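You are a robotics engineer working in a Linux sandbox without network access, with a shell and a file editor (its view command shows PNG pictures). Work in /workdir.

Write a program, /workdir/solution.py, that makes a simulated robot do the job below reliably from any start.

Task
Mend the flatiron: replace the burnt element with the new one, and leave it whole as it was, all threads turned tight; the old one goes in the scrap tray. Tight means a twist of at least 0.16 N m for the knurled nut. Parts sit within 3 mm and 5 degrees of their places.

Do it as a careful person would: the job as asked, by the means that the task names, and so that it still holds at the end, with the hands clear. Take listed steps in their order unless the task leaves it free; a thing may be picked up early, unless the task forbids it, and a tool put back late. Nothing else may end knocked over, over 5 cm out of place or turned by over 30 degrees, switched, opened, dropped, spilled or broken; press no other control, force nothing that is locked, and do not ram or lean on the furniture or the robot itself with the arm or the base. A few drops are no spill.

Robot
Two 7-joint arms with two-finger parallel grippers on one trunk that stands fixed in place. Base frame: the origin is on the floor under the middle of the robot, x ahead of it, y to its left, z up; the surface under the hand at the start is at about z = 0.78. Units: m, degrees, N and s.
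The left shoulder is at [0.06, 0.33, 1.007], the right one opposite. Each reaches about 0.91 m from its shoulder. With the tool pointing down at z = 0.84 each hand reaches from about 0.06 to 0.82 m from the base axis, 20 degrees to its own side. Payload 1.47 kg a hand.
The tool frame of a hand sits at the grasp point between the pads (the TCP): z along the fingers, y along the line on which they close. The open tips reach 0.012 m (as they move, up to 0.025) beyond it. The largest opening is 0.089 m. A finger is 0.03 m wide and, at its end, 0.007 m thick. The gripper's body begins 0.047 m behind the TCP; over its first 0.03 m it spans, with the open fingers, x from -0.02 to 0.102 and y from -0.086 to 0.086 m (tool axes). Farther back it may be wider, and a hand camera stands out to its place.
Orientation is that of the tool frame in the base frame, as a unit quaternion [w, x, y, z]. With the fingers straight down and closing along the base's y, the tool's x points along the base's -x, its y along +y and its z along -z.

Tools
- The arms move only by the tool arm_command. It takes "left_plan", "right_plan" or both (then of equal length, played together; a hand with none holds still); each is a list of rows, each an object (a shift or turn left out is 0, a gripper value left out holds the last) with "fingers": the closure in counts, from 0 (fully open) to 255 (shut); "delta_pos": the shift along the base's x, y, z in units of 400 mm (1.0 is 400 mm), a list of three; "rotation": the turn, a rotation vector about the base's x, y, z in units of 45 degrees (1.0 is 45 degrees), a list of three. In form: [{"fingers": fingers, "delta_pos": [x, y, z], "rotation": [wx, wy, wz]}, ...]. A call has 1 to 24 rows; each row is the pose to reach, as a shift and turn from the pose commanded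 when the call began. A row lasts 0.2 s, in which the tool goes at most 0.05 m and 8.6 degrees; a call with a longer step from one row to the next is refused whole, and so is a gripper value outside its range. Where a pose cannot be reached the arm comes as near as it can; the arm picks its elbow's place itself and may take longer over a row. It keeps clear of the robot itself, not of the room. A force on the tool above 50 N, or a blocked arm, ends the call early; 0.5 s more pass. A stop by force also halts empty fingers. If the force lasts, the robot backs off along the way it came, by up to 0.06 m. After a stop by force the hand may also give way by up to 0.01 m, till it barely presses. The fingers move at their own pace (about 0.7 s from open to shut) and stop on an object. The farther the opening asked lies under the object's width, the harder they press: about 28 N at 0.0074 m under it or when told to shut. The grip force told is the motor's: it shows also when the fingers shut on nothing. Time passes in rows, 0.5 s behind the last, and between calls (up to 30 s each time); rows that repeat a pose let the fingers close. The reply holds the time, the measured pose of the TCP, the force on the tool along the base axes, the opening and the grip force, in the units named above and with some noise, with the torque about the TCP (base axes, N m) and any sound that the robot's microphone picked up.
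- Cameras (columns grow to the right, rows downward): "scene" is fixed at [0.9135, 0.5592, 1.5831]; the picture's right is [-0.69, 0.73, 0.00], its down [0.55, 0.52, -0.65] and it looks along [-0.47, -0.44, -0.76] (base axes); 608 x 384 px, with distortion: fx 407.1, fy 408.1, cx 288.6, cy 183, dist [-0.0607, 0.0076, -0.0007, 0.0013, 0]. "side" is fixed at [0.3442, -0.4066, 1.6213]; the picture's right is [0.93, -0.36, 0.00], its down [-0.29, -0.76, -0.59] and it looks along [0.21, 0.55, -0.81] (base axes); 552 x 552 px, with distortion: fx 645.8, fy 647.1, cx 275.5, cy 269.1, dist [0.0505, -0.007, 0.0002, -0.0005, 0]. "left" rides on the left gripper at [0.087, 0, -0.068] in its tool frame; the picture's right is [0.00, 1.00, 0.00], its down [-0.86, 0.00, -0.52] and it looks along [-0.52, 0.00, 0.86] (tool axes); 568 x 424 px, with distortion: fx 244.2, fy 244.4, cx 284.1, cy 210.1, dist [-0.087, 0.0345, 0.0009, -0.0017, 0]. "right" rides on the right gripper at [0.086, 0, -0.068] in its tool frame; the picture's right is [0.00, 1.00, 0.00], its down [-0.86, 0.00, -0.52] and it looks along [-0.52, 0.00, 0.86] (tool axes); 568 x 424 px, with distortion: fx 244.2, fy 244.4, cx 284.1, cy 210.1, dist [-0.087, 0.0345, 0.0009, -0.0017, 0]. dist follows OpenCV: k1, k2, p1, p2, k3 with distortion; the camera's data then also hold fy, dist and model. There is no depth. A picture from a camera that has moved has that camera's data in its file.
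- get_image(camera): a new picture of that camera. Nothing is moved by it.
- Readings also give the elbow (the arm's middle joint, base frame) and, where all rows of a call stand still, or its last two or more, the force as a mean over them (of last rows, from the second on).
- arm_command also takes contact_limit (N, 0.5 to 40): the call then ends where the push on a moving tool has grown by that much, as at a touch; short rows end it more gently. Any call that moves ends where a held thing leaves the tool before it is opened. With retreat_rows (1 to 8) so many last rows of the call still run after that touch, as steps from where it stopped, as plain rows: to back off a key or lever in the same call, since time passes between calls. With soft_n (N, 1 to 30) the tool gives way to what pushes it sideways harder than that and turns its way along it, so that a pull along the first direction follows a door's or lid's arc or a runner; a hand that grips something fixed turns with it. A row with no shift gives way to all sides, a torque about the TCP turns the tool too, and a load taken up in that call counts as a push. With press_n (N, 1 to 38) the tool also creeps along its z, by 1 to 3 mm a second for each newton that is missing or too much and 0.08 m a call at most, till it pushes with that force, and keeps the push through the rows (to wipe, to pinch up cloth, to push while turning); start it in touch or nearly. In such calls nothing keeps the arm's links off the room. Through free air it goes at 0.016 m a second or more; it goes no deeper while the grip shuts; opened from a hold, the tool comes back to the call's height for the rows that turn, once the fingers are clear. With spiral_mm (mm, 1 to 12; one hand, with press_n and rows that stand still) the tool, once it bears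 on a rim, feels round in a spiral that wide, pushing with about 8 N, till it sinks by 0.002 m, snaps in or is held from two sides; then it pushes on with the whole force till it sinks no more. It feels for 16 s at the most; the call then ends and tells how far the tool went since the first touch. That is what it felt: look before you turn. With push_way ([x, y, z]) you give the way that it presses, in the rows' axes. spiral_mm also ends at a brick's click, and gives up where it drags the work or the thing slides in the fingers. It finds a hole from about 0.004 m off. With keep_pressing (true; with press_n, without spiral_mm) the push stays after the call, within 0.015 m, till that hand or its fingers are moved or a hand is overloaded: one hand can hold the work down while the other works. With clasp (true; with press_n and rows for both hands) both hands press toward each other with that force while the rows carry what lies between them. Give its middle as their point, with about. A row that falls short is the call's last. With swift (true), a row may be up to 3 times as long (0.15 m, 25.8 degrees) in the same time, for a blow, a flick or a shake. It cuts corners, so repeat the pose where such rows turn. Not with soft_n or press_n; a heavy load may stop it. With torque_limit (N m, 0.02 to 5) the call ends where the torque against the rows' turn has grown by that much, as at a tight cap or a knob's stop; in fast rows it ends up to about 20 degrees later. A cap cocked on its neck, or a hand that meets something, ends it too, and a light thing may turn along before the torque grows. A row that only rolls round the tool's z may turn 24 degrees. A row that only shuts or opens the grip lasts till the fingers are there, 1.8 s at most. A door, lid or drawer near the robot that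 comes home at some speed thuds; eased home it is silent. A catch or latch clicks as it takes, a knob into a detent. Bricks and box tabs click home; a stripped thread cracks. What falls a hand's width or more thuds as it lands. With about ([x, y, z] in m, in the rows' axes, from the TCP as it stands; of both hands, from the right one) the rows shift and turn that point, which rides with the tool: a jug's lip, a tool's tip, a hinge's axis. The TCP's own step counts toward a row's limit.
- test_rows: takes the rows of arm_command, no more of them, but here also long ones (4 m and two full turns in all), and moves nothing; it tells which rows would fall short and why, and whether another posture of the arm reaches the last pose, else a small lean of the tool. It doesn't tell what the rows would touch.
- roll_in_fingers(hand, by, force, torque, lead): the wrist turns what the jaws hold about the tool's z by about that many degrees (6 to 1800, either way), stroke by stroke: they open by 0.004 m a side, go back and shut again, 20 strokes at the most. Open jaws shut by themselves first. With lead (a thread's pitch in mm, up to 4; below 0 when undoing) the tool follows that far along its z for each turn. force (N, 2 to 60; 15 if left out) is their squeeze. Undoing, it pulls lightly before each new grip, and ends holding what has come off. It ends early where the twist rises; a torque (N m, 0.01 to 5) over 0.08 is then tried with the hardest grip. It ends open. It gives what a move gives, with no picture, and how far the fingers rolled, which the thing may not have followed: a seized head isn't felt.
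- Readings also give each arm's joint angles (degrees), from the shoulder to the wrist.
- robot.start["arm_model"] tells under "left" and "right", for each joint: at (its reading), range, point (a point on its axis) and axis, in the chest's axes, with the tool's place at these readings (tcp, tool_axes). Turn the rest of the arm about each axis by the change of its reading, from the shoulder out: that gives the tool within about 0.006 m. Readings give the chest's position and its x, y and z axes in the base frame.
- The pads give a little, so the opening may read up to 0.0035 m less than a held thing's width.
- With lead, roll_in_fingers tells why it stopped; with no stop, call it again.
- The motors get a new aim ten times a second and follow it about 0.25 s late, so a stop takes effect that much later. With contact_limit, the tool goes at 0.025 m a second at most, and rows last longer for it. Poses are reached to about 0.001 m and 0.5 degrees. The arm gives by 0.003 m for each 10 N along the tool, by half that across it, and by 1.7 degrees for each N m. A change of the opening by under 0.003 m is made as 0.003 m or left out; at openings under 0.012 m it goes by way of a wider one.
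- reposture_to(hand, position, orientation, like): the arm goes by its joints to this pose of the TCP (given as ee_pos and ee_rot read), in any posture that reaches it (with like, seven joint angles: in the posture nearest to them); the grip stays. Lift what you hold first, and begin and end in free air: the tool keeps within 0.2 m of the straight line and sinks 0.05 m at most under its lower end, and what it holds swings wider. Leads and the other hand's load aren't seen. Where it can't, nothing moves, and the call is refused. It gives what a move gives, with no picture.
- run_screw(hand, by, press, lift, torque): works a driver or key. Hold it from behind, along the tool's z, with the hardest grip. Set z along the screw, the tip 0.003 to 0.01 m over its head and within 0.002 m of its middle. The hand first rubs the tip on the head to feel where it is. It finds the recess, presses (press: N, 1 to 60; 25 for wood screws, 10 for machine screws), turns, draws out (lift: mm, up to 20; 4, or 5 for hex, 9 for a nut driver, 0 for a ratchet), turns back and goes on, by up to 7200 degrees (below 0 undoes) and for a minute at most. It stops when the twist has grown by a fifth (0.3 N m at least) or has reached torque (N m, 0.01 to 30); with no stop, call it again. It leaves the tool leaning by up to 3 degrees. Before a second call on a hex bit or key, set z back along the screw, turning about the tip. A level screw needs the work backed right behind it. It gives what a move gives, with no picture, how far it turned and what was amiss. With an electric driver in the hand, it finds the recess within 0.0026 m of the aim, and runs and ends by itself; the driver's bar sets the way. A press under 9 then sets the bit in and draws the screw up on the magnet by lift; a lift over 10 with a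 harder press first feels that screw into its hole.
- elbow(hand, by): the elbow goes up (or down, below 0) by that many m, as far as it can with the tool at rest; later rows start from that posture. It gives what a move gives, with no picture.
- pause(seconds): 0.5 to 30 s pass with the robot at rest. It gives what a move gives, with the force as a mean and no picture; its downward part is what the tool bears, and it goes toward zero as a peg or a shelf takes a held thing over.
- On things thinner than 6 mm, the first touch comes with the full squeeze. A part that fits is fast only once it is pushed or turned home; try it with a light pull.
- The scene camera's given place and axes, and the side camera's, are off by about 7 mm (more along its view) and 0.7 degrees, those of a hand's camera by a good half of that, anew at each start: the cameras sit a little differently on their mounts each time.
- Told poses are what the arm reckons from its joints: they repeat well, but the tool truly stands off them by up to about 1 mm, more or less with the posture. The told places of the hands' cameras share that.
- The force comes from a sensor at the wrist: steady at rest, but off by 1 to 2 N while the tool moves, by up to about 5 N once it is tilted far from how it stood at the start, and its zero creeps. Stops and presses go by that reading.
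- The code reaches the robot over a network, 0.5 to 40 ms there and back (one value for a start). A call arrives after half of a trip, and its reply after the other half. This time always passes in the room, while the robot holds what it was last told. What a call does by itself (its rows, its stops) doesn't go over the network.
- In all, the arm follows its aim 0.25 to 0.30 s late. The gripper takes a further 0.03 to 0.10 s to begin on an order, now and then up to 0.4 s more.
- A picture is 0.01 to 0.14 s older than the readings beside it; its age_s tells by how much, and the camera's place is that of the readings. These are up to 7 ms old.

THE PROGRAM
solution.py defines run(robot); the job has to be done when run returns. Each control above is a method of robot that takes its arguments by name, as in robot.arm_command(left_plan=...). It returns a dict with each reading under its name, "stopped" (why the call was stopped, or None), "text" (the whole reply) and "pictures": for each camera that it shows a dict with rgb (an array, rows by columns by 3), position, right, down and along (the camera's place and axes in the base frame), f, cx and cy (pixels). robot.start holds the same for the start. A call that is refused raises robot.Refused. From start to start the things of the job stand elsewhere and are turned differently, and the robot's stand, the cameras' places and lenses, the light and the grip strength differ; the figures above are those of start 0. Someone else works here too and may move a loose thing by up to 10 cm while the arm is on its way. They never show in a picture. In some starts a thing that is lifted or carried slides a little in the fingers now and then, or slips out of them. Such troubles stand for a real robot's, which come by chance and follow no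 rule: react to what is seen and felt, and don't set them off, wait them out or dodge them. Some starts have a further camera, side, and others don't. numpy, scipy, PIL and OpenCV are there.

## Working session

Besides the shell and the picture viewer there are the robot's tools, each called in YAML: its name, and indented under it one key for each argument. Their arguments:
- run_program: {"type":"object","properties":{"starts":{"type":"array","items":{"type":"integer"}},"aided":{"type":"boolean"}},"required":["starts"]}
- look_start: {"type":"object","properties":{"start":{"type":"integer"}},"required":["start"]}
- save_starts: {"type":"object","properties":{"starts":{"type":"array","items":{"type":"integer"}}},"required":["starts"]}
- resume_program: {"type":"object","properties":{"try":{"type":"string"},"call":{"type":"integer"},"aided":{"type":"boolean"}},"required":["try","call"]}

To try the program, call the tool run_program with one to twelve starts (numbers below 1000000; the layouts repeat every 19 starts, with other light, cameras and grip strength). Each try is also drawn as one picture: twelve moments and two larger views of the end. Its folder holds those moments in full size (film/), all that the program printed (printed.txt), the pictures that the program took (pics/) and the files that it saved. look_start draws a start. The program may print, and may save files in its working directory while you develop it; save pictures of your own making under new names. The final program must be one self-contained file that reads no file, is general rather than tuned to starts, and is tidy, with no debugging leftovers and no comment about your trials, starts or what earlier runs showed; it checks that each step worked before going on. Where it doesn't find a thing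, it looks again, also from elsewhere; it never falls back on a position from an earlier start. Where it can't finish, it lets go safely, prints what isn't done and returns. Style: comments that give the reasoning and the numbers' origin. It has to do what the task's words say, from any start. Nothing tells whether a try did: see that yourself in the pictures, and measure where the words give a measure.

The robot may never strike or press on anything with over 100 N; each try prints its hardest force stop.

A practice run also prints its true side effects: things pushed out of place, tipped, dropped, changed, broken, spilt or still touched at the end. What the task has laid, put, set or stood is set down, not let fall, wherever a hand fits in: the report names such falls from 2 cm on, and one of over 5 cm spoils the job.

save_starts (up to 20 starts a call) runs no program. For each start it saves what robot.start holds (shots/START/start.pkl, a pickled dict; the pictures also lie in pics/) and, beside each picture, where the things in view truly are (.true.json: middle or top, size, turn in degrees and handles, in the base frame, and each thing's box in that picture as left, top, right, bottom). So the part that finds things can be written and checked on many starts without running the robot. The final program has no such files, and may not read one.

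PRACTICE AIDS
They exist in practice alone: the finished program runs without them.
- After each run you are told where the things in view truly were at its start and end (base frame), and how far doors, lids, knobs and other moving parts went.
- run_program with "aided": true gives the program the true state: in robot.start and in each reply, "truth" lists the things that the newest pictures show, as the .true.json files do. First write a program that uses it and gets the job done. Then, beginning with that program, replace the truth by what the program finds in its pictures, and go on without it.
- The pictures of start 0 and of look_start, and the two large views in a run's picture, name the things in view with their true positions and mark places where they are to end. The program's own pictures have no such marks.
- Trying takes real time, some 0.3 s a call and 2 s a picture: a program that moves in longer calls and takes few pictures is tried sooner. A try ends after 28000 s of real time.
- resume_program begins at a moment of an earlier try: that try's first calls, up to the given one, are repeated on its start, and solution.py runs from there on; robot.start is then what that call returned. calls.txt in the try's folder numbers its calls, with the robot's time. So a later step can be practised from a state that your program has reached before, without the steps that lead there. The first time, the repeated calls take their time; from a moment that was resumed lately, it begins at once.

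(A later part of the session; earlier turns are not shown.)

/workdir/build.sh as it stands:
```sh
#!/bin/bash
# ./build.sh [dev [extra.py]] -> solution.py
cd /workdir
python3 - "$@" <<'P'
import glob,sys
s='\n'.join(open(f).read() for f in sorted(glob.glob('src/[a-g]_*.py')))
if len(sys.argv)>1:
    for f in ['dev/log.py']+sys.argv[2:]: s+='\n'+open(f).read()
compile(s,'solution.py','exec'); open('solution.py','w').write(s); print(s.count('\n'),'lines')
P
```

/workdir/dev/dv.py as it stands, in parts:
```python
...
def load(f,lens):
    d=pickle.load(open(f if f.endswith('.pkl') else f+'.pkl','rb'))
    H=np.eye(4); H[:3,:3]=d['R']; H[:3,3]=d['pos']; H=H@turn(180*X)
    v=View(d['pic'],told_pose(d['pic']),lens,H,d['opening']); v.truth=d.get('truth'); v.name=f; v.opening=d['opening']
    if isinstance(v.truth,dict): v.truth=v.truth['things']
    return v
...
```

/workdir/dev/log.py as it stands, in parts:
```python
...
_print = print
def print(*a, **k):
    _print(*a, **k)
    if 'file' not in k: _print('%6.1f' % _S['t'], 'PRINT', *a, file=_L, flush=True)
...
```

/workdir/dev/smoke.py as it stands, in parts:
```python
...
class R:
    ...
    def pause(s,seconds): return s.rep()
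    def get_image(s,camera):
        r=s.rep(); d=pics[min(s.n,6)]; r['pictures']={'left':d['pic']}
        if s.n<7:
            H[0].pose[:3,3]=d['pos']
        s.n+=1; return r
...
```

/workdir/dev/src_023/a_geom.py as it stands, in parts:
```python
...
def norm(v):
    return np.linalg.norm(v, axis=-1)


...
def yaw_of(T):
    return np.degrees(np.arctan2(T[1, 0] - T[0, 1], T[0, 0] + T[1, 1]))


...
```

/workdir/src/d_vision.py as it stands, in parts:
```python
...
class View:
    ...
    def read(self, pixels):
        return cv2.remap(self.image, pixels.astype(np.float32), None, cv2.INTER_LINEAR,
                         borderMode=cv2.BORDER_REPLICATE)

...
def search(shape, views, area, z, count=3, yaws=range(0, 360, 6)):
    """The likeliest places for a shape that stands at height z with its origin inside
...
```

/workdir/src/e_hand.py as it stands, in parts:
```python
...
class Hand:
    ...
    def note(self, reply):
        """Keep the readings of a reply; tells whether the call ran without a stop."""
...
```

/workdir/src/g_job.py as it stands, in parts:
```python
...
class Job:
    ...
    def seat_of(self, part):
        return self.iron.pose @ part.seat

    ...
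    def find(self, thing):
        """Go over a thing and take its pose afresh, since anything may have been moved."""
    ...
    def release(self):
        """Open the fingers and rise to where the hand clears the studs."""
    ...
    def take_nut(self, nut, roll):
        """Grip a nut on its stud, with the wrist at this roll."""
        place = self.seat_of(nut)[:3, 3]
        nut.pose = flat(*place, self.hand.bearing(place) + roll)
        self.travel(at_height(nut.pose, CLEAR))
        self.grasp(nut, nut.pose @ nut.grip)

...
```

```bash
cd /workdir && cat src/e_hand.py src/f_table.py; cat dev/x_m.py dev/x_d4.py dev/log.py
```

```text
# ---------------------------------------------------------------- the arm
# A hand's frame is the tool frame turned over: z up the wrist, x toward the camera. At the
# identity the fingers point down, so a hand that holds a part upright shares its axes.

TURN_OVER = turn(180 * X)
TIPS = 25 * MM       # how far the nearly shut fingers reach below the TCP
SPARE = 12 * MM      # reach kept in hand, since a stretched arm follows badly
ROLL_END = 160       # the wrist rolls 175 degrees either way


class Trouble(Exception):
    """A step did not work out."""


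class Slipped(Trouble):
    """The held part has left the fingers."""


class Hand:
    def __init__(self, robot, side):
        self.robot, self.side, self.lens = robot, side, Lens()
        first_joint = robot.start["arm_model"][side]["point"][0]
        self.shoulder = robot.start["chest position"] + np.array(first_joint) @ robot.start["chest axes"]
        self.empty = -np.inf  # the opening below which the fingers have lost what they held
        self.note(robot.start)
        self.aim = self.pose  # the commanded pose, which rows are reckoned from
        self.camera = inv(self.pose) @ told_pose(robot.start["pictures"][side])

    def note(self, reply):
        """Keep the readings of a reply; tells whether the call ran without a stop."""
        w, x, y, z = reply[self.side + "_ee_rot"]
        tool = shift(reply[self.side + "_ee_pos"])
        tool[:3, :3] = Rotation.from_quat([x, y, z, w]).as_matrix()
        self.pose = tool @ TURN_OVER
        self.elbow = reply[self.side + "_elbow"]
        self.twist = reply[self.side + "_ft_torque"][2]
        self.opening = reply[self.side + "_opening"]
        self.stopped = reply.get("stopped")
        self.short = "out of reach" in reply.get("text", "")
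        if self.stopped or self.short:
            self.aim = self.pose
        if "left the tool" in (self.stopped or "") or self.opening < self.empty:
            raise Slipped("it slipped out of the fingers")
        return not self.stopped

    def look(self):
        self.note(self.robot.pause(seconds=0.5))  # a picture is up to 0.14 s old: let the arm settle
        picture = self.robot.get_image(camera=self.side)["pictures"][self.side]
        # The camera's axes are told more finely than the tool's. Its place has an offset of its
        # own, of up to 1 mm, so the place is taken from the readings that the arm is steered by.
        pose = shift(self.pose[:3, 3]) @ turn_of(told_pose(picture) @ inv(self.camera))
        return View(picture, pose @ self.camera, self.lens, pose, self.opening)

    def bearing(self, point):
        return np.degrees(np.arctan2(point[1] - self.shoulder[1], point[0] - self.shoulder[0]))

    def spare(self, poses):
        """How much farther the arm could stretch. From the arm model: the wrist lies 0.247 up the
        tool and 0.076 off its axis, and at most 0.649 from the shoulder."""
        up = poses[..., :3, 2]
        span = poses[..., :3, 3] + 0.247 * up - self.shoulder
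        along = (span * up).sum(-1)
        return 0.649 - np.hypot(along, norm(span - along[..., None] * up) - 0.076)

    def roll_at(self, poses):
        """The wrist's roll at these poses, with the elbow straight up."""
        offset = poses[..., :2, 3] - self.shoulder[:2]
        yaw = np.arctan2(poses[..., 1, 0], poses[..., 0, 0])
        return wrap(np.degrees(yaw - np.arctan2(offset[..., 1], offset[..., 0])))

    def reaches(self, poses):
        """Whether the arm's length and the wrist's bend allow these poses."""
        outward = (unit(poses[..., :2, 3] - self.shoulder[:2]) * poses[..., :2, 2]).sum(-1)
        return (self.spare(poses) >= SPARE) & (outward < 0.55)

    def strained(self, poses):
        """Near the end of the wrist's roll, the elbow has to swing aside to make up the rest."""
        return np.abs(self.roll_at(poses)) > ROLL_END + 1

    def nearest(self, pose, spare=SPARE):
        """The pose, drawn in toward the shoulder till it is in reach."""
        inward = unit((self.shoulder - pose[:3, 3]) * [1, 1, 0])
        for _ in range(150):
            if self.spare(pose) >= spare:
                break
            pose = stepped(pose, 2 * MM * inward)
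        return pose

    def play(self, rows, **limits):
        """Rows of (shift, turn, finger counts or None), in m and degrees."""
        plan = [{"delta_pos": list(np.divide(offset, 0.4)), "rotation": list(np.divide(spin, 45)),
                 **({} if fingers is None else {"fingers": fingers})} for offset, spin, fingers in rows]
        reply = self.robot.arm_command(**{self.side + "_plan": plan}, **limits)
        self.aim = stepped(self.aim, *rows[-1][:2])
        return self.note(reply)

    def slide(self, target, touch=None, step=0.04):
        """Go straight to a pose; with `touch` (N), slowly, and only till it pushes that hard."""
        limits = {"contact_limit": touch} if touch else {}
        while True:
            offset, spin = step_between(self.aim, target)
            count = int(max(norm(offset) / (min(step, 5 * MM) if touch else step), norm(spin) / 8)) + 1
            rows = [(offset * k / count, spin * k / count, None) for k in range(1, count + 1)]
            if count < 24:
                return self.play(rows + rows[-1:], **limits)
            if not self.play(rows[:24] if count > 26 else rows[:20], **limits) or self.short:
                return not self.stopped

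    def steer(self, target):
        """Go straight to a pose, turning the way round that the wrist's range allows. The pace
        is gentle, so that a part that slips is not flung."""
        start = self.aim
        yaws = [self.roll_at(pose) + self.bearing(pose[:3, 3]) for pose in (start, target)]
        legs = int(abs(yaws[1] - yaws[0]) / 150) + 1
        for k in range(1, legs + 1):
            via = stepped(start, (target - start)[:3, 3] * k / legs, (yaws[1] - yaws[0]) * k / legs * Z)
            if not self.slide(via if k < legs else target, step=0.025):
                raise Trouble("the arm was stopped on its way")

    def raise_elbow(self):
        """Bring a wandered elbow up again: the arm's own error changes with its posture."""
        across = np.cross(Z, unit((self.pose[:3, 3] - self.shoulder) * [1, 1, 0]))
        if abs((self.elbow - self.shoulder) @ across) > 0.04:
            with suppress(self.robot.Refused):
                self.note(self.robot.elbow(hand=self.side, by=0.2))

    def rise(self, height, **options):
        return self.slide(stepped(self.aim, height * Z), **options)

    def settle(self, target, touch):
        """Go to a pose, and take out most of the lag if it is more than the arm's smallest step."""
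        self.slide(target, touch)
        lag = (self.pose - target)[:3, 3]
        if norm(lag[:2]) > 0.6 * MM:
            self.aim = stepped(self.aim, 0.7 * lag)
            self.slide(target, touch)

    def sink(self, height, touch, step=5 * MM):
        """Go straight down to a height, or till something bears the tool. A stop lets the arm
        give way, so what merely binds on a stud's flank comes free and the way is taken up again."""
        while True:
            start = self.pose[2, 3]
            if self.slide(at_height(self.aim, height), touch, step) or self.pose[2, 3] > start - 1 * MM:
                return

    def swing(self, target):
        """Go to a pose by the joints, elbow up, which undoes the wandering that many straight
        moves bring. The tool may sag by 50 mm on the way."""
        x, y, z, w = Rotation.from_matrix((target @ TURN_OVER)[:3, :3]).as_quat()
        out = norm((target[:3, 3] - self.shoulder)[:2]) - 0.55
        like = [-self.bearing(target[:3, 3]), 16 + 220 * out, 0, 97 - 300 * out, 0, 68 + 90 * out,
                np.clip(self.roll_at(target), -170, 170)]
        try:
            reply = self.robot.reposture_to(hand=self.side, position=list(target[:3, 3]),
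                                            orientation=[w, x, y, z], like=like)
        except self.robot.Refused:
            return self.steer(target)
        self.aim = target
        if not self.note(reply):
            raise Trouble("the arm was stopped on its way")

    @staticmethod
    def counts(opening):
        """The fingers' order for an opening; 0 is shut, which also presses hardest."""
        return float(np.clip(252.5 - 2820 * opening, 0, 255)) if opening else 255

    def fingers(self, opening):
        self.play([(STILL, STILL, self.counts(opening))] * 2)

    def roll(self, angle, opening, offset=STILL, pace=24, **limits):
        """Set the fingers, then turn about the upright while shifting by `offset`."""
        count = int(np.ceil(abs(angle) / pace))
        return self.play([(offset * k / count, angle * k / count * Z, self.counts(opening))
                          for k in range(count + 1)], **limits)


# ---------------------------------------------------------------- room on the table

TABLE = 0.78
SOLE = TABLE + 4 * MM                # the iron stands on its mat
STUD_TIP = 118 * MM                  # above the sole's underside, as the seats are
CARRY = SOLE + STUD_TIP + 20 * MM    # parts travel with their undersides this high
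WORK_AREA = (0.33, 0.93, -0.42, 0.72)
DEPTH = 0.28  # the strip behind the front edge that the job's things use; clutter stands beyond


def lattice(x0, x1, y0, y1, z):
    xs, ys = (np.linspace(a, b, int((b - a) / 14) + 2) for a, b in ((x0, x1), (y0, y1)))
    return np.stack(np.meshgrid(xs, ys, [z]), -1).reshape(-1, 3) * MM


# The hand's underside, half open: finger tips, knuckles, body, camera; and the wrist, for a lean.
UNDERSIDE = np.r_[lattice(-13, 13, -38, 38, -23), lattice(-22, 22, -60, 60, 8), lattice(-22, 22, -80, 80, 40),
                  lattice(30, 105, -40, 40, 45), lattice(115, 115, -40, 40, 75),
                  np.concatenate([level(disc(0, 0, 46, 12), z) for z in range(77, 260, 35)]) * MM]


class Table:
    """Where the table is bare, as a grid seen from above."""
    CELL = 2.5 * MM

    def __init__(self, views, mat, tray, element):
        self.xs, self.ys = (WORK_AREA[k] + self.CELL * np.arange(
            2 * int((WORK_AREA[k + 1] - WORK_AREA[k]) / self.CELL / 2)) for k in (0, 2))
        layers = [(image / view.white, weight) for view in views
                  for image, weight in [view.from_above(self.xs, self.ys, TABLE)]]
        # Tall things hide the table from some sides, so one clear sight of it is enough.
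        # The median takes out the seams and veins of the top.
        self.bare = np.any([(likeness(cv2.medianBlur(image, 5), (0.95, 0.95, 0.95)) > 0.55) & (weight > 1.5)
                            for image, weight in layers], axis=0)
        greys = np.array([np.where(weight > 0, image.mean(-1), np.nan) for image, weight in layers])
        mat_front = carry(mat.pose, mat.shape.corners)[:, 0].min()
        middle = np.abs(self.ys - mat.pose[1, 3] - 0.1) < 0.3
        self.front = self.rim(greys[:, :, middle], self.xs, self.xs < mat_front + 0.02, 1)
        strip = (self.xs > self.front) & (self.xs < self.front + DEPTH)
        self.left = self.rim(greys[:, strip].transpose(0, 2, 1), self.ys, self.ys > element.pose[1, 3] + 0.03, -1)
        self.back = self.front + DEPTH
        self.bare |= self.heights([mat, tray], 5 * MM) > TABLE  # these are kept track of, wherever they go
        self.bare[self.xs > self.back] = False

    @staticmethod
    def rim(greys, positions, allowed, inward):
        """The straight line across the first axis where the views agree that the bright top ends."""
        steps = inward * np.log((greys[:, 4:] + 0.05) / (greys[:, :-4] + 0.05))
        seen = np.isfinite(steps)
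        strength = np.clip(np.nan_to_num(steps), -0.15, 0.15).sum((0, 2)) / (seen.sum((0, 2)) + 100)
        return positions[2:-2][np.argmax(np.where(allowed[2:-2], cv2.blur(strength, (1, 3)).ravel(), -1))]

    def cells(self, points):
        index = np.round((points[..., :2] - [self.xs[0], self.ys[0]]) / self.CELL).astype(int)
        return np.clip(index, 0, np.array(self.bare.shape) - 1)

    def at(self, grid, points):
        index = self.cells(points)
        return grid[index[..., 0], index[..., 1]]

    def heights(self, things, margin=0.0):
        """The tops of these things on the table, spread sideways by the margin."""
        grid = np.full(self.bare.shape, TABLE)
        hulls = [carry(thing.pose, points) for thing in things for points in thing.shape.hulls]
        for points in sorted(hulls, key=lambda p: p[:, 2].max()):
            outline = cv2.convexHull(self.cells(points)[:, ::-1].astype(np.int32))
            cv2.fillConvexPoly(grid, outline, float(points[:, 2].max()))
        width = 2 * round(margin / self.CELL) + 1
        return cv2.dilate(grid, cv2.getStructuringElement(cv2.MORPH_ELLIPSE, (width, width)))

    def clears(self, hand_poses, heights):
        """Whether the hand stays above these heights, for each of its poses."""
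        points = np.einsum("...ij,nj->...ni", hand_poses[..., :3, :3], UNDERSIDE) + hand_poses[..., None, :3, 3]
        return (points[..., 2] > self.at(heights, points)).all(axis=-1)

    def spots(self, part, hand, things, home, gap, overhang, stretch):
        """Poses on the bare table for a part, handiest first: `gap` from all things, at most
        `overhang` over the edge, with room for the hand, and in reach at carrying height
        (with `stretch`, just above the table)."""
        outside = (self.xs < self.front + 0.01)[:, None] | (self.ys > self.left - 0.01)
        free = (self.bare | outside) & (self.heights(things) <= TABLE)
        room = cv2.distanceTransform(free.astype(np.uint8), cv2.DIST_L2, 3) * self.CELL
        corners = part.shape.corners[:, :2]
        outline = corners[ConvexHull(corners).vertices]
        rim = np.concatenate([np.linspace(a, b, int(norm(b - a) / 0.012) + 1, endpoint=False)
                              for a, b in zip(outline, np.roll(outline, -1, axis=0))])
        footprint = level(np.r_[rim, rim * 0.5], 0)
        places = np.stack(np.meshgrid(self.xs[::3], self.ys[::3], [TABLE]), -1).reshape(-1, 3)
        places = places[(self.at(room, places) > gap) & (places[:, 0] > self.front + 0.025)
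                        & (places[:, 1] < self.left - 0.025)]
        heights, poses, costs = self.heights(things, 8 * MM), [], []
        heights[self.xs > self.back + 0.03] = np.inf
        inset = 0.09 if part.shape in (NUT, HANDLE) else 0.02  # what can roll or topple keeps off the edge
        for yaw in range(0, 360, 10):
            points = places[:, None] + carry(turn(yaw * Z), footprint)
            space = self.at(room, points).min(axis=1)
            over = np.maximum(self.front - points[..., 0].min(1), points[..., 1].max(1) - self.left)
            good = np.flatnonzero((space >= gap) & (over <= overhang))
            T = np.tile(turn(yaw * Z), (len(good), 1, 1))
            T[:, :3, 3] = places[good]
            usable = np.ones(len(T), bool)
            for grip in np.unique([part.grip, part.usual, *part.leans], axis=0):  # to lay it and to take it
                usable &= hand.reaches(shift(0, 0, 0.04 if stretch else CARRY - TABLE) @ T @ grip)
                usable &= ~hand.strained(T @ grip)
                usable[usable] = self.clears(T[usable] @ grip, heights)
            poses.append(T[usable])
            costs.append((norm(places[good] - home[:3, 3]) + 0.0005 * abs(wrap(yaw - yaw_of(home)))
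                          - 4 * np.minimum(space[good], 0.02) + 4 * np.maximum(over[good], -inset))[usable])
        return np.concatenate(poses)[np.argsort(np.concatenate(costs))]

    def plan(self, parts, hand, things, home, needed):
        """A spot for each part, such that the hand also keeps room at the `needed` poses."""
        for gap, overhang, stretch in ((14, -10, 0), (10, 0, 0), (8, 15, 0), (8, 15, 1), (6, 30, 1), (3, 40, 1)):
            for skip in (0, 0.15, 0.4, 0.7, 0.95):  # if the first part's spot blocks the rest, vary it
                placed, reserved = [], list(needed)
                for part in parts:
                    steady = part.shape in (HOOD, PLATE)  # these are broad enough to overhang
                    options = self.spots(part, hand, [*things, *placed], home, gap * MM,
                                         (overhang if steady else -8) * MM, stretch)
                    options = options[0 if placed else int(skip * len(options)):]
                    for pose in options[::len(options) // 150 + 1]:
                        thing = Thing(part.shape, pose)
                        if self.clears(np.array(reserved), self.heights([thing], 8 * MM)).all():
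                            placed.append(thing)
                            reserved.append(pose @ part.grip)
                            break
                    else:
                        break
                if len(placed) == len(parts):
                    return [thing.pose for thing in placed]
                if not placed:
                    break
        raise Trouble("there is no room on the table for the parts")

# after the job: measure the twist that it takes to loosen each nut again
_stepsm = Job.steps
def _measure(job):
    for nut in job.nuts:
        h = job.hand; job.take_nut(nut, -90); h.note(job.robot.pause(seconds=1)); zero = h.twist; tw = []
        for _ in range(12): h.roll(1.5, 0, pace=1); tw.append(zero - h.twist)
        _print('loosening twist', np.round(tw, 2)); job.release()
Job.steps = lambda self: _stepsm(self) + [('measuring', partial(_measure, self))]
# nuts only: one nut is turned over on purpose, the other is dropped twice
def make_plan(job, rng):
    k = rng.integers(2); _R['flip'] = job.nuts[k]
    return {(job.nuts[1 - k], True): ['real'], (job.nuts[1 - k], False): ['real'] * 0}
_park0, _steps0 = Job.park, Job.steps
def park(self, part):
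    if _R.get('flip') is part and part.grip is part.usual:
        _R['flip'] = None; _log('SCENARIO flip'); self.turn_over(part); part.leans = []
        raise Trouble('FLIPPED')
    return _park0(self, part)
Job.park = park
Job.steps = lambda self: [s for s in _steps0(self) if 'nut' in s[0] or 'finding' in s[0]]
_wrap('turn_over')


# ======== development logging (not part of the final program) ========
import pickle, time, traceback
np.set_printoptions(suppress=True, precision=2, linewidth=220)
_L = open('log.txt', 'w'); _S = {'t': 0, 'n': 0, 'truth': [], 'd': 0, 'job': None}
def _log(*a): print('%6.1f' % _S['t'], '  ' * _S['d'], *a, file=_L, flush=True)
def _ps(T):
    e = Rotation.from_matrix(T[:3, :3]).as_euler('ZYX', degrees=True)
    return '(%.1f %.1f %.1f | %.1f %.1f %.1f)' % (*(T[:3, 3] * 1000), *e)
_print = print
def print(*a, **k):
    _print(*a, **k)
    if 'file' not in k: _print('%6.1f' % _S['t'], 'PRINT', *a, file=_L, flush=True)
_note = Hand.note
def note(self, r):
    _S['t'] = r['time_s']; self.reply = r
    if r.get('truth') is not None: _S['truth'] = r['truth']['things'] if isinstance(r['truth'], dict) else r['truth']
    aim = getattr(self, 'aim', np.eye(4))
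    try: return _note(self, r)
    finally:
        s = self.side
        if not r.get('pictures') or s not in r['pictures']:
            _log('  .', _ps(self.pose), 'lag', ((self.pose - aim)[:3, 3] * 1000).round(1), 'F', np.array(r[s + '_force']), 'tz', self.twist, 'op %.1f' % (self.opening * 1000), r[s + '_grasp_force'],
                 'q', np.array(r[s + '_joint angles']).round().astype(int)[[0, 2, 6]], (self.stopped or '')[:110].replace('(left hand)', ''),
                 *[l for l in r.get('text', '').split('\n') if 'sound' in l or 'heard' in l or 'short' in l])
Hand.note = note
_look = Hand.look
def look(self):
    robot, before, got = self.robot, self.pose, []
    class Spy:
        pause = staticmethod(robot.pause)
        def get_image(_, **k): got.append(robot.get_image(**k)); return got[0]
    self.robot = Spy(); v = _look(self); self.robot = robot; r = got[0]; _S['n'] += 1; v.n = _S['n']
    if r.get('truth') is not None: _S['truth'] = r['truth']['things'] if isinstance(r['truth'], dict) else r['truth']
    pic = dict(r['pictures'][self.side]); pic['rgb'] = cv2.imencode('.png', pic['rgb'])[1]
    j = _S['job']
    pickle.dump({'pic': pic, 'hand': v.hand, 'told': v.told, 'opening': self.opening, 'truth': _S['truth'], 'lens': self.lens.error, 't': _S['t'],
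                 'iron': j.iron.pose, 'stack': [(p.shape.name, p.seat.copy()) for p in j.stack], 'aside': [(p.shape.name, p.pose) for p in j.aside],
                 'held': j.held and (j.held.shape.name, j.hold)}, open('v%03d.pkl' % v.n, 'wb'))
    _log('look', v.n); return v
Hand.look = look
_NAMES = {'iron': ('flatiron base', 9.5, 59), 'hood': ('chrome hood', 9.5, 20), 'handle': ('red flatiron handle', -9.5, 35), 'nut': ('knurled nut', 0, 6),
          'pressure plate': ('plate', 17.5, 10), 'new element': ('new element', 8.5, 8), 'burnt element': ('burnt', 8.5, 8), 'scrap tray': ('scrap tray', 0, 11), 'mat': ('mat', 0, 2)}
def _err(t):
    n, x, z = _NAMES[t.shape.name]; c = carry(t.pose, [x * MM, 0, z * MM])
    T = sorted([u for u in _S['truth'] if n in u['name'] and 'centre' in u], key=lambda u: norm(c - u['centre']))
    return 'ERR %s yaw %.1f tilt %s' % (((c - T[0]['centre']) * 1000).round(1), wrap(yaw_of(t.pose) - T[0]['yaw']), T[0].get('tilt')) if T else ''
_best = best_fit
def best_fit(shape, guesses, doubt, views, others=(), reach=4 * MM, *a):
    t = _best(shape, guesses, doubt, views, others, reach, *a)
    _log('FIT', t.shape.name, [v.n for v in views], 'g%d score %.2f tone %.2f seen %d' % (len(guesses), t.score, t.tone(views, others), t.seen), _ps(t.pose), _err(t)); return t
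def _wrap(name, after=None):
    f = getattr(Job, name)
    def g(self, *a, **k):
        _S['job'] = self
        _log(name.upper(), *[x.shape.name for x in a[:1] if isinstance(x, Thing)]); _S['d'] += 1; c = time.process_time()
        try:
            r = f(self, *a, **k)
            if after: _log('=>', after(self, r), 'cpu %.1f' % (time.process_time() - c))
            return r
        finally: _S['d'] -= 1
    setattr(Job, name, g)
for _n in 'hunt find grasp release pick park mount transfer unscrew fasten withdraw'.split(): _wrap(_n)
_wrap('calibrate', lambda j, r: 'lens %s iron %s %.2f %.2f %s' % (_ps(j.hand.lens.error), _ps(j.iron.pose), j.iron.score, j.mat.score, _err(j.iron)))
_wrap('measure_hold', lambda j, r: 'hold - nominal ' + _ps(j.held.grip @ j.hold))
_wrap('plan', lambda j, r: 'front %.3f left %.3f ' % (j.table.front, j.table.left) + ' '.join(_ps(p.spot) for p in j.nuts + j.covers))
_cg = Job.choose_grip
def choose_grip(self, part):
    g = _cg(self, part); k = int(np.argmin([np.abs(x - g).max() for x in part.grips_as_it_lies()])) or -(g is not part.usual)
    if k: _log('GRIP', k, _ps(g), '->', _ps(part.pose @ g))
    return g
Job.choose_grip = choose_grip
for _n in 'screw_on tighten draw_in lay'.split(): _wrap(_n, lambda j, r: r)
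_run = run
def run(robot):
    try: _run(robot)
    except Exception: _log(traceback.format_exc()); _print(traceback.format_exc()[-300:])
    _print('end t', _S['t'], 'pictures', _S['n'])
```

```bash
cd /workdir && for r in runs/025_start*; do echo "== $r"; grep -h "loosening" $r/printed.txt; python3 - $r <<'P'
import sys,re
L=open(sys.argv[1]+'/log.txt').read().split('\n')
on=False
for i,l in enumerate(L):
    if 'TIGHTEN' in l:
        on=True; out=[]
        m=re.search(r'tz (\S+) op (\S+) (\S+)',L[i-1]); print('  stop', m.groups(), L[i-1][-90:])
        continue
    if on:
        m=re.search(r'tz (\S+) op (\S+) (\S+)',l)
        if m: out.append((m.group(1)+('o' if float(m.group(2))>28 else '')))
        if '=>' in l: on=False; print('   ',' '.join(out), 'grip', m.group(3) if m else '')
P
done
```

```text
== runs/025_start1026
loosening twist [0.14 0.12 0.12 0.11 0.11 0.1  0.09 0.09 0.08 0.07 0.06 0.07]
loosening twist [0.17 0.13 0.11 0.08 0.13 0.09 0.1  0.09 0.07 0.06 0.06 0.04]
  stop ('-0.21', '24.8', '28.1') n row 14 : the torque grew by the amount asked; the commanded pose is now the measured one
    0.01o 0.09 0.01 0.22 grip 
  stop ('-0.09', '24.8', '27.7') n row 14 : the torque grew by the amount asked; the commanded pose is now the measured one
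    0.0o 0.07 0.07 0.16 0.22 grip 
== runs/025_start1027
loosening twist [0.15 0.14 0.12 0.1  0.1  0.08 0.08 0.06 0.01 0.08 0.16 0.16]
loosening twist [0.29 0.24 0.18 0.19 0.17 0.16 0.14 0.1  0.09 0.08 0.1  0.11]
  stop ('-0.07', '24.8', '27.9') n row 14 : the torque grew by the amount asked; the commanded pose is now the measured one
    -0.01o 0.08 0.06 0.05 0.13 0.11 0.16 0.19 0.26 grip 
  stop ('-0.01', '25.2', '27.9') n row 14 : the torque grew by the amount asked; the commanded pose is now the measured one
    0.0o 0.07 0.29 grip 
== runs/025_start1028
== runs/025_start1029
loosening twist [0.21 0.16 0.11 0.17 0.15 0.13 0.09 0.12 0.09 0.08 0.09 0.09]
loosening twist [0.25 0.23 0.22 0.11 0.15 0.11 0.11 0.11 0.09 0.08 0.1  0.1 ]
  stop ('-0.09', '24.8', '27.8') n row 14 : the torque grew by the amount asked; the commanded pose is now the measured one
    -0.01o 0.06 0.07 0.19 0.19 0.29 grip 
  stop ('-0.1', '24.8', '28.0') n row 14 : the torque grew by the amount asked; the commanded pose is now the measured one
    0.01o 0.04 0.08 0.18 0.19 0.23 grip 
== runs/025_start1030
loosening twist [0.17 0.14 0.1  0.08 0.12 0.08 0.08 0.05 0.07 0.06 0.06 0.05]
loosening twist [0.2  0.17 0.13 0.14 0.12 0.1  0.12 0.1  0.1  0.08 0.07 0.05]
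  stop ('-0.14', '24.8', '27.9') n row 14 : the torque grew by the amount asked; the commanded pose is now the measured one
    0.0o 0.1 0.01 0.19 0.25 grip 
  stop ('-0.06', '24.8', '27.8') n row 14 : the torque grew by the amount asked; the commanded pose is now the measured one
    0.01o 0.06 0.08 0.16 0.22 grip 
== runs/025_start1031
loosening twist [0.14 0.15 0.1  0.06 0.08 0.07 0.07 0.04 0.05 0.03 0.05 0.03]
loosening twist [0.15 0.14 0.09 0.09 0.07 0.05 0.01 0.02 0.12 0.13 0.15 0.17]
  stop ('-0.1', '24.8', '28.4') n row 14 : the torque grew by the amount asked; the commanded pose is now the measured one
    0.0o 0.06 0.06 0.18 0.28 grip 
  stop ('-0.02', '25.7', '28.3') n row 14 : the torque grew by the amount asked; the commanded pose is now the measured one
    -0.02o 0.14 0.15 0.2 grip 
== runs/025_start1032
loosening twist [0.24 0.2  0.16 0.16 0.14 0.12 0.12 0.11 0.1  0.09 0.07 0.07]
loosening twist [0.23 0.22 0.19 0.13 0.17 0.14 0.12 0.08 0.1  0.11 0.08 0.07]
  stop ('0.07', '25.3', '28.2') n row 14 : the torque grew by the amount asked; the commanded pose is now the measured one
    -0.01o 0.12 0.31 grip 
  stop ('-0.12', '25.3', '27.6') n row 14 : the torque grew by the amount asked; the commanded pose is now the measured one
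    -0.02o 0.07 0.0 0.1 0.3 grip 
== runs/025_start1033
loosening twist [0.18 0.15 0.13 0.11 0.11 0.12 0.1  0.09 0.08 0.08 0.08 0.07]
loosening twist [0.3  0.26 0.27 0.21 0.22 0.23 0.18 0.17 0.18 0.15 0.15 0.15]
  stop ('-0.06', '24.8', '27.9') n row 12 : the torque grew by the amount asked; the commanded pose is now the measured one
    0.02o 0.11 0.12 0.11 0.08 0.13 0.18 0.17 0.24 grip 
  stop ('-0.26', '24.8', '28.0') n row 14 : the torque grew by the amount asked; the commanded pose is now the measured one
    0.01o 0.09 0.0 0.24 grip 
== runs/025_start1034
== runs/025_start1035
loosening twist [0.14 0.1  0.09 0.05 0.02 0.   0.1  0.15 0.14 0.12 0.17 0.12]
loosening twist [ 0.19  0.17  0.11  0.13  0.11  0.1   0.08  0.07  0.05  0.02 -0.03 -0.03]
  stop ('-0.05', '25.2', '27.9') n row 14 : the torque grew by the amount asked; the commanded pose is now the measured one
    0.01o 0.14 0.16 0.16 0.12 0.09 0.09 0.17 0.22 grip 
  stop ('-0.15', '24.9', '27.5') n row 14 : the torque grew by the amount asked; the commanded pose is now the measured one
    0.0o 0.05 0.07 0.15 0.2 0.27 grip 
== runs/025_start1036
loosening twist [0.14 0.1  0.11 0.12 0.1  0.07 0.1  0.08 0.08 0.06 0.05 0.05]
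loosening twist [0.21 0.19 0.19 0.15 0.16 0.15 0.15 0.11 0.1  0.1  0.1  0.1 ]
  stop ('-0.12', '24.8', '27.9') n row 13 : the torque grew by the amount asked; the commanded pose is now the measured one
    0.01o 0.07 0.12 0.14 0.19 0.22 grip 
  stop ('-0.07', '24.8', '27.6') n row 14 : the torque grew by the amount asked; the commanded pose is now the measured one
    -0.01o 0.07 0.02 0.19 0.2 grip 
== runs/025_start1037
loosening twist [0.27 0.22 0.23 0.19 0.18 0.19 0.14 0.15 0.09 0.1  0.08 0.07]
loosening twist [0.13 0.17 0.25 0.24 0.23 0.15 0.16 0.16 0.13 0.13 0.1  0.11]
  stop ('0.01', '24.8', '27.7') n row 14 : the torque grew by the amount asked; the commanded pose is now the measured one
    -0.01o 0.05 0.07 0.32 grip 
  stop ('-0.09', '25.2', '27.8') n row 14 : the torque grew by the amount asked; the commanded pose is now the measured one
    -0.01o 0.09 0.11 0.13 0.13 0.07 -0.01 0.14 0.16 0.16 0.27 grip 
```

```bash
cd /workdir && ls runs/025_start1026 | head -20; grep -v "^$" runs/025_start1026/printed.txt | tail -30; sed -n 1,5p runs/025_start1026/calls.txt; grep -n -i "tight\|twist\|torque" runs/00[1-9]*/printed.txt | head -60
```

```text
calls.txt
film
film.png
log.txt
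pics
printed.txt
solution.py
v001.pkl
v002.pkl
v003.pkl
v004.pkl
v005.pkl
v006.pkl
v007.pkl
v008.pkl
v009.pkl
v010.pkl
v011.pkl
v012.pkl
v013.pkl
SCENARIO real nut
nut: INJECTED
SCENARIO real handle
handle: INJECTED
SCENARIO real nut
nut: INJECTED
loosening twist [0.14 0.12 0.12 0.11 0.11 0.1  0.09 0.09 0.08 0.07 0.06 0.07]
loosening twist [0.17 0.13 0.11 0.08 0.13 0.09 0.1  0.09 0.07 0.06 0.06 0.04]
The flatiron is mended, and the burnt element is in the scrap tray.
end t 1074.4 pictures 69
1 2.7 s arm_command
2 4.3 s arm_command
3 5.4 s arm_command
4 6.5 s pause
5 6.5 s get_image
runs/002_start0/printed.txt:6:left_ft_torque: [0.03, 0.0, 0.0]
runs/002_start0/printed.txt:14:right_ft_torque: [-0.02, 0.04, 0.0]
runs/002_start0/printed.txt:21:chest axes: [[1.0, -0.0001, -0.0001], [0.0001, 1.0, 0.0], [0.0001, 0.0, 1.0]] [] dict_keys(['stopped', 'text', 'time_s', 'left_ee_pos', 'left_ee_rot', 'left_force', 'left_ft_torque', 'left_opening', 'left_grasp_force', 'left_joint angles', 'left_elbow', 'right_ee_pos', 'right_ee_rot', 'right_force', 'right_ft_torque', 'right_opening', 'right_grasp_force', 'right_joint angles', 'right_elbow', "right joints allow a turn about the tool's z of", 'chest position', 'chest axes', 'truth', 'pictures'])
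runs/002_start0/printed.txt:45:left_ft_torque: [0.05, 0.03, -0.01]
runs/002_start0/printed.txt:54:right_ft_torque: [-0.02, 0.03, 0.01]
runs/009_start0/printed.txt:2:  4.7s t 531.5 pos [0.5417 0.2292 0.9202] ypr [135.6   0.2  -0.1] F [ 1.  -1.1  0. ] T [ 0.01 -0.09 -0.03] open 0.0257 27.7 q [  4.4   6.9   7.6 116.8  -1.   56.2 -31.9] stop stopped in row 19 (left hand): the torque grew by the amount asked; the commanded pose is 
runs/009_start0/printed.txt:3: ["left joints allow a turn about the tool's z of: [140.0, -210.0]", 'stopped in row 19 (left hand): the torque grew by the amount asked; the commanded pose is now the measured one']
runs/009_start0/printed.txt:36:roll t 571.9 pos [0.5406 0.2302 0.9201] ypr [155.4  -0.1  -0.1] F [-0.3 -0.8  0.1] T [ 0.12 -0.04 -0.02] open 0.0375 0.1 q [  5.5   6.8   6.5 116.8  -1.1  56.5 -12. ] stop the twist at the wrist rose to the torque asked for
runs/009_start0/printed.txt:37: ['left_mean force: [-0.23, -0.76, 0.11]', 'fingers rolled: 107.0', 'strokes: 3', 'stopped: the twist at the wrist rose to the torque asked for']
runs/009_start0/printed.txt:64:  1.9s t 643.5 pos [0.538  0.1302 0.9159] ypr [-115.9   -0.3   -0. ] F [-1.  -1.   0.2] T [ 0.09  0.   -0.1 ] open 0.0248 27.7 q [ 19.7  12.    3.1 110.7  -0.4  57.4  87. ] stop stopped in row 6 (left hand): the torque grew by the amount asked; the commanded pose is n
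runs/009_start0/printed.txt:65: ["left joints allow a turn about the tool's z of: [270.0, -90.0]", 'stopped in row 6 (left hand): the torque grew by the amount asked; the commanded pose is now the measured one']
```

```bash
cd /workdir && python3 - <<'P'
import pickle
v=pickle.load(open('runs/025_start1026/v010.pkl','rb'))
for t in v['truth']: print({k:t[k] for k in t if k not in('box',)})
P
cat > dev/x_t.py <<'E'
# experiment: twist against the nut's true angle, loosening, tightening till the pads slip, loosening again
def _tr(job, nut):
    r = job.robot.get_image(camera='left'); T = r['truth']['things'] if isinstance(r['truth'], dict) else r['truth']
    c = job.seat_of(nut)[:3, 3]
    N = sorted([u for u in T if 'knurled nut' in u['name'] and 'centre' in u], key=lambda u: norm(c - u['centre']))
    B = [u for u in T if 'flatiron base' in u['name'] and 'yaw' in u]
    return (N[0]['yaw'] if N and norm(c - N[0]['centre']) < 0.02 else np.nan), (B[0]['yaw'] if B else np.nan)
def _exp(job):
    h = job.hand; job.find(job.iron); F = open('tw.txt', 'w')
    for k, nut in enumerate(job.nuts):
        for phase, roll, step, n in (('L0', -90, 3, 18), ('T', 60, -4, 36), ('L1', -90, 3, 18)):
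            job.take_nut(nut, roll); h.note(job.robot.pause(seconds=0.5))
            _print(k, phase, 0, round(yaw_of(h.pose), 1), h.twist, round(h.opening * 1000, 1), *_tr(job, nut), file=F, flush=True)
            for i in range(n):
                h.roll(step, 0, pace=2)
                _print(k, phase, i + 1, round(yaw_of(h.pose), 1), h.twist, round(h.opening * 1000, 1), *_tr(job, nut), file=F, flush=True)
            job.release()
Job.steps = lambda self: [("finding", self.prepare), ('exp', partial(_exp, self))]
E
./build.sh dev dev/x_t.py
```

```text
{'name': 'flatiron base', 'centre': [0.539, 0.171, 0.843], 'size': [0.199, 0.108, 0.118], 'yaw': -91.0, 'tilt': 0, 'foot_top_z': [0.784, 0.902]}
{'name': 'new element', 'centre': [0.489, 0.404, 0.8], 'size': [0.183, 0.094, 0.016], 'yaw': 176.0, 'tilt': 8, 'foot_top_z': [0.777, 0.822]}
{'name': 'chrome hood', 'centre': [0.539, 0.171, 0.812], 'size': [0.198, 0.107, 0.04], 'yaw': -91.0, 'tilt': 0, 'foot_top_z': [0.792, 0.832]}
{'name': 'red flatiron handle', 'centre': [0.539, 0.19, 0.853], 'size': [0.145, 0.026, 0.07], 'yaw': -91.0, 'tilt': 0, 'foot_top_z': [0.818, 0.888]}
{'name': 'knurled nut', 'centre': [0.488, 0.331, 0.927], 'size': [0.026, 0.025, 0.012], 'yaw': 51.0, 'tilt': 0, 'foot_top_z': [0.921, 0.934]}
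{'name': 'knurled nut', 'centre': [0.538, 0.131, 0.894], 'size': [0.026, 0.025, 0.012], 'yaw': -91.0, 'tilt': 0, 'foot_top_z': [0.888, 0.9]}
{'name': 'scrap', 'top': [0.537, -0.113, 0.784], 'size': [0.229, 0.129], 'yaw': -91.0}
{'name': 'element rest', 'centre': [0.553, 0.438, 0.788], 'size': [0.21, 0.11, 0.016], 'yaw': -65.0, 'tilt': 0, 'foot_top_z': [0.78, 0.796]}
{'name': 'grey silicone mat', 'centre': [0.539, 0.17, 0.782], 'size': [0.25, 0.15, 0.004], 'yaw': -91.0, 'tilt': 0, 'foot_top_z': [0.78, 0.784]}
{'name': 'flatiron leaflet', 'centre': [0.82, 0.267, 0.913], 'size': [0.42, 0.193, 0.265], 'yaw': -78.0, 'tilt': 0, 'foot_top_z': [0.78, 1.045]}
{'name': 'plastic cup', 'centre': [0.73, 0.57, 0.83], 'size': [0.074, 0.072, 0.1], 'yaw': -90.0, 'tilt': 0, 'foot_top_z': [0.78, 0.88]}
1721 lines
```

run_program:
  starts: [1026,1031,1035,1036]
  aided: true

```text
start 1026: the program ran to its end; ended at 331 s after 369 calls; force stops 0; side effects: none; picture: runs/026_start1026/film.png
truly, at the start (base frame, m): flatiron base middle [0.539, 0.17, 0.843], turned -91.0 degrees; new element middle [0.489, 0.404, 0.8], turned 176.0 degrees; chrome hood middle [0.539, 0.17, 0.812], turned -91.0 degrees; red flatiron handle middle [0.54, 0.189, 0.853], turned -91.0 degrees; knurled nut middle [0.54, 0.23, 0.894], turned -91.0 degrees; knurled nut middle [0.538, 0.13, 0.894], turned -91.0 degrees; scrap top [0.537, -0.113, 0.784], turned -91.0 degrees; element rest middle [0.553, 0.438, 0.788], turned -65.0 degrees; grey silicone mat middle [0.539, 0.17, 0.782], turned -91.0 degrees; scrap tray middle [0.537, -0.113, 0.791], turned -91.0 degrees; plastic cup middle [0.73, 0.57, 0.83], turned -90.0 degrees; flatiron leaflet middle [0.82, 0.267, 0.913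], turned -78.0 degrees
truly, at the end (base frame, m): flatiron base middle [0.539, 0.171, 0.843], turned -91.0 degrees; new element middle [0.489, 0.404, 0.8], turned 176.0 degrees; chrome hood middle [0.539, 0.171, 0.812], turned -91.0 degrees; red flatiron handle middle [0.539, 0.19, 0.853], turned -91.0 degrees; knurled nut middle [0.54, 0.23, 0.894], turned -87.0 degrees; knurled nut middle [0.538, 0.13, 0.894], turned -97.0 degrees; scrap top [0.537, -0.113, 0.784], turned -91.0 degrees; element rest middle [0.553, 0.438, 0.788], turned -65.0 degrees; grey silicone mat middle [0.539, 0.17, 0.782], turned -91.0 degrees
The flatiron is mended, and the burnt element is in the scrap tray.
end t 331.1 pictures 9

start 1031: the program ran to its end; ended at 323 s after 371 calls; force stops 0; side effects: none; picture: runs/026_start1031/film.png
truly, at the start (base frame, m): flatiron base middle [0.641, 0.144, 0.843], turned -61.0 degrees; new element middle [0.641, 0.389, 0.805], turned -32.0 degrees; chrome hood middle [0.641, 0.144, 0.812], turned -61.0 degrees; red flatiron handle middle [0.632, 0.161, 0.853], turned -61.0 degrees; knurled nut middle [0.613, 0.197, 0.894], turned -61.0 degrees; knurled nut middle [0.661, 0.109, 0.894], turned -61.0 degrees; scrap top [0.655, -0.186, 0.784], turned -82.0 degrees; scrap tray middle [0.655, -0.186, 0.791], turned -82.0 degrees
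truly, at the end (base frame, m): flatiron base middle [0.641, 0.145, 0.843], turned -61.0 degrees; new element middle [0.641, 0.389, 0.805], turned -32.0 degrees; chrome hood middle [0.641, 0.145, 0.812], turned -61.0 degrees; red flatiron handle middle [0.632, 0.161, 0.853], turned -61.0 degrees; knurled nut middle [0.612, 0.197, 0.894], turned -53.0 degrees; knurled nut middle [0.66, 0.109, 0.894], turned -59.0 degrees; scrap top [0.655, -0.186, 0.784], turned -82.0 degrees; element rest middle [0.646, 0.422, 0.788], turned -79.0 degrees
The flatiron is mended, and the burnt element is in the scrap tray.
end t 322.7 pictures 9

start 1035: the program ran to its end; ended at 238 s after 209 calls; force stops 0; side effects: none; picture: runs/026_start1035/film.png
truly, at the start (base frame, m): flatiron base middle [0.586, 0.191, 0.843], turned -70.0 degrees; new element middle [0.592, 0.486, 0.805], turned -62.0 degrees; chrome hood middle [0.586, 0.191, 0.812], turned -70.0 degrees; red flatiron handle middle [0.58, 0.209, 0.853], turned -70.0 degrees; knurled nut middle [0.566, 0.247, 0.894], turned -70.0 degrees; knurled nut middle [0.6, 0.153, 0.894], turned -70.0 degrees; scrap top [0.547, -0.097, 0.784], turned -88.0 degrees; scrap tray middle [0.547, -0.097, 0.791], turned -88.0 degrees; grey silicone mat middle [0.586, 0.191, 0.782], turned -70.0 degrees
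truly, at the end (base frame, m): flatiron base middle [0.537, 0.193, 0.843], turned -120.0 degrees; new element middle [0.592, 0.486, 0.805], turned -62.0 degrees; chrome hood middle [0.537, 0.193, 0.812], turned -120.0 degrees; red flatiron handle middle [0.546, 0.21, 0.853], turned -120.0 degrees; knurled nut middle [0.566, 0.245, 0.894], turned -120.0 degrees; knurled nut middle [0.516, 0.158, 0.894], turned -120.0 degrees; scrap top [0.547, -0.097, 0.784], turned -88.0 degrees; grey silicone mat middle [0.586, 0.191, 0.782], turned -70.0 degrees; element rest middle [0.633, 0.482, 0.788], turned -95.0 degrees
Stopped: the fingers did not get round it. Not done: exp.
end t 237.5 pictures 9

start 1036: the program ran to its end; ended at 346 s after 381 calls; force stops 0; side effects: none; picture: runs/026_start1036/film.png
truly, at the start (base frame, m): flatiron base middle [0.707, 0.108, 0.843], turned -78.0 degrees; new element middle [0.697, 0.428, 0.804], turned 152.0 degrees; chrome hood middle [0.707, 0.108, 0.812], turned -78.0 degrees; red flatiron handle middle [0.703, 0.127, 0.853], turned -78.0 degrees; knurled nut middle [0.694, 0.167, 0.894], turned -78.0 degrees; knurled nut middle [0.715, 0.069, 0.894], turned -78.0 degrees; scrap top [0.746, -0.197, 0.784], turned -85.0 degrees; grey silicone mat middle [0.707, 0.108, 0.782], turned -78.0 degrees
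truly, at the end (base frame, m): flatiron base middle [0.682, 0.117, 0.843], turned -78.0 degrees; new element middle [0.697, 0.428, 0.804], turned 152.0 degrees; chrome hood middle [0.682, 0.118, 0.812], turned -78.0 degrees; red flatiron handle middle [0.678, 0.136, 0.853], turned -78.0 degrees; knurled nut middle [0.669, 0.176, 0.894], turned -54.0 degrees; knurled nut middle [0.691, 0.078, 0.894], turned -60.0 degrees; scrap top [0.746, -0.197, 0.784], turned -85.0 degrees
The flatiron is mended, and the burnt element is in the scrap tray.
end t 345.5 pictures 10
```

```bash
cd /workdir && cat > dev/tw.py <<'E'
import sys,glob,numpy as np
import matplotlib; matplotlib.use('Agg'); import matplotlib.pyplot as plt
R=sorted(glob.glob('runs/%s_*/tw.txt'%sys.argv[1])); fig,ax=plt.subplots(len(R),4,figsize=(20,3.6*len(R)))
for i,f in enumerate(R):
    D=[l.split() for l in open(f)]
    for k in (0,1):
        d=[x for x in D if int(x[0])==k]
        if not d: continue
        n0=float(d[0][6])-float(d[0][7])
        for ph,c in (('L0','b'),('T','r'),('L1','g')):
            a=np.array([[float(y) for y in x[2:]] for x in d if x[1]==ph])
            if not len(a): continue
            ang=(a[:,4]-a[:,5]-n0+180)%360-180
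            ax[i,2*k].plot(ang[1:],abs(a[1:,2]-a[0,2]),c+'.-'); ax[i,2*k].grid(True); ax[i,2*k].set_title(f[5:18]+' twist vs nut angle')
            if ph=='T':
                b=ax[i,2*k+1]; b.plot(a[:,0]*4,a[:,2]-a[0,2],'r.-'); b.plot(a[:,0]*4,ang/100,'k-'); b.plot(a[:,0]*4,(a[:,5]-a[0,5])/100,'m-'); b.plot(a[:,0]*4,(a[:,3]-25)/10,'c-'); b.grid(True); b.set_title('T: twist(r) nut/100(k) iron/100(m) opening(c) vs hand')
plt.tight_layout(); plt.savefig('v/tw.png',dpi=75)
E
python3 dev/tw.py 026 || (cat runs/026_start1026/tw.txt | head -80)
```

```text
0 L0 0 -101.4 0.03 25.6 -91.0 -91.0
0 L0 1 -98.8 -0.07 25.6 -89.0 -91.0
0 L0 2 -96.0 -0.03 25.6 -86.0 -91.0
0 L0 3 -92.8 -0.03 25.6 -83.0 -91.0
0 L0 4 -89.7 -0.02 25.6 -80.0 -91.0
0 L0 5 -86.7 0.01 25.6 -77.0 -91.0
0 L0 6 -83.8 -0.01 25.6 -74.0 -91.0
0 L0 7 -80.6 -0.01 25.6 -71.0 -91.0
0 L0 8 -77.9 0.01 25.6 -68.0 -91.0
0 L0 9 -74.9 -0.02 25.6 -65.0 -91.0
0 L0 10 -71.6 -0.01 25.6 -62.0 -91.0
0 L0 11 -68.8 0.01 25.6 -59.0 -91.0
0 L0 12 -66.0 -0.01 25.6 -56.0 -91.0
0 L0 13 -62.7 0.0 25.6 -53.0 -91.0
0 L0 14 -59.7 0.01 25.6 -50.0 -91.0
0 L0 15 -56.8 0.0 25.6 -47.0 -91.0
0 L0 16 -53.7 -0.01 25.6 -44.0 -91.0
0 L0 17 -50.6 -0.01 25.6 -41.0 -91.0
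0 L0 18 -47.9 -0.02 25.6 -38.0 -91.0
0 T 0 48.2 0.01 25.9 -37.0 -91.0
0 T 1 44.3 0.02 25.9 -41.0 -91.0
0 T 2 40.3 0.02 25.9 -45.0 -91.0
0 T 3 36.3 0.03 25.9 -49.0 -91.0
0 T 4 32.3 0.03 25.9 -53.0 -91.0
0 T 5 28.1 0.03 25.9 -57.0 -91.0
0 T 6 24.5 0.01 25.9 -61.0 -91.0
0 T 7 20.5 0.01 25.9 -65.0 -91.0
0 T 8 16.4 0.02 25.9 -69.0 -91.0
0 T 9 12.3 0.05 25.9 -73.0 -91.0
0 T 10 8.3 0.04 25.9 -77.0 -91.0
0 T 11 4.2 0.06 25.9 -81.0 -91.0
0 T 12 0.3 0.07 25.9 -85.0 -91.0
0 T 13 -3.4 0.08 25.9 -89.0 -91.0
0 T 14 -7.3 0.12 25.9 -93.0 -91.0
0 T 15 -11.6 0.14 25.9 -97.0 -91.0
0 T 16 -15.2 0.15 25.9 -100.0 -91.0
0 T 17 -19.5 0.11 25.6 -100.0 -91.0
0 T 18 -23.8 0.02 25.3 -101.0 -91.0
0 T 19 -27.2 0.11 24.8 -101.0 -91.0
0 T 20 -31.3 0.17 24.8 -104.0 -91.0
0 T 21 -35.2 0.16 24.8 -107.0 -91.0
0 T 22 -39.0 0.24 24.8 -110.0 -91.0
0 T 23 -43.2 0.27 24.8 -114.0 -91.0
0 T 24 -47.1 0.38 24.8 -117.0 -91.0
0 T 25 -50.9 0.4 25.3 -120.0 -91.0
0 T 26 -54.9 0.36 25.6 -120.0 -91.0
0 T 27 -59.1 0.3 25.6 -120.0 -91.0
0 T 28 -63.3 0.28 25.9 -120.0 -91.0
0 T 29 -67.2 0.18 25.9 -120.0 -91.0
0 T 30 -71.4 0.17 25.9 -120.0 -91.0
0 T 31 -75.3 0.11 25.6 -120.0 -91.0
0 T 32 -79.6 0.02 25.3 -120.0 -91.0
0 T 33 -83.4 0.18 24.8 -120.0 -91.0
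0 T 34 -86.9 0.37 24.8 -121.0 -91.0
0 T 35 -91.1 0.35 25.3 -121.0 -91.0
0 T 36 -94.9 0.3 25.6 -121.0 -91.0
0 L1 0 -101.4 0.01 25.9 -121.0 -91.0
0 L1 1 -99.0 -0.15 25.9 -121.0 -91.0
0 L1 2 -96.0 -0.1 25.6 -121.0 -91.0
0 L1 3 -93.0 -0.08 25.6 -121.0 -91.0
0 L1 4 -90.0 -0.02 25.3 -121.0 -91.0
0 L1 5 -86.7 -0.09 24.8 -121.0 -91.0
0 L1 6 -84.1 -0.2 24.8 -121.0 -91.0
0 L1 7 -81.2 -0.33 25.3 -120.0 -91.0
0 L1 8 -78.3 -0.32 25.3 -117.0 -91.0
0 L1 9 -75.0 -0.21 25.3 -114.0 -91.0
0 L1 10 -72.3 -0.2 25.3 -111.0 -91.0
0 L1 11 -69.1 -0.14 25.3 -108.0 -91.0
0 L1 12 -65.8 -0.13 25.3 -105.0 -91.0
0 L1 13 -62.9 -0.13 25.3 -102.0 -91.0
0 L1 14 -59.9 -0.08 25.3 -99.0 -91.0
0 L1 15 -57.0 -0.1 25.3 -96.0 -91.0
0 L1 16 -53.9 -0.09 25.3 -93.0 -91.0
0 L1 17 -50.8 -0.05 25.3 -90.0 -91.0
0 L1 18 -47.6 -0.04 25.3 -86.0 -91.0
1 L0 0 -112.7 -0.01 25.9 -91.0 -91.0
1 L0 1 -110.0 -0.07 25.9 -88.0 -91.0
1 L0 2 -106.8 -0.03 25.9 -85.0 -91.0
1 L0 3 -103.6 -0.02 25.9 -82.0 -91.0
1 L0 4 -100.7 -0.02 25.9 -79.0 -91.0Traceback (most recent call last):
  File "/workdir/dev/tw.py", line 2, in <module>
    import matplotlib; matplotlib.use('Agg'); import matplotlib.pyplot as plt
    ^^^^^^^^^^^^^^^^^
ModuleNotFoundError: No module named 'matplotlib'
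```

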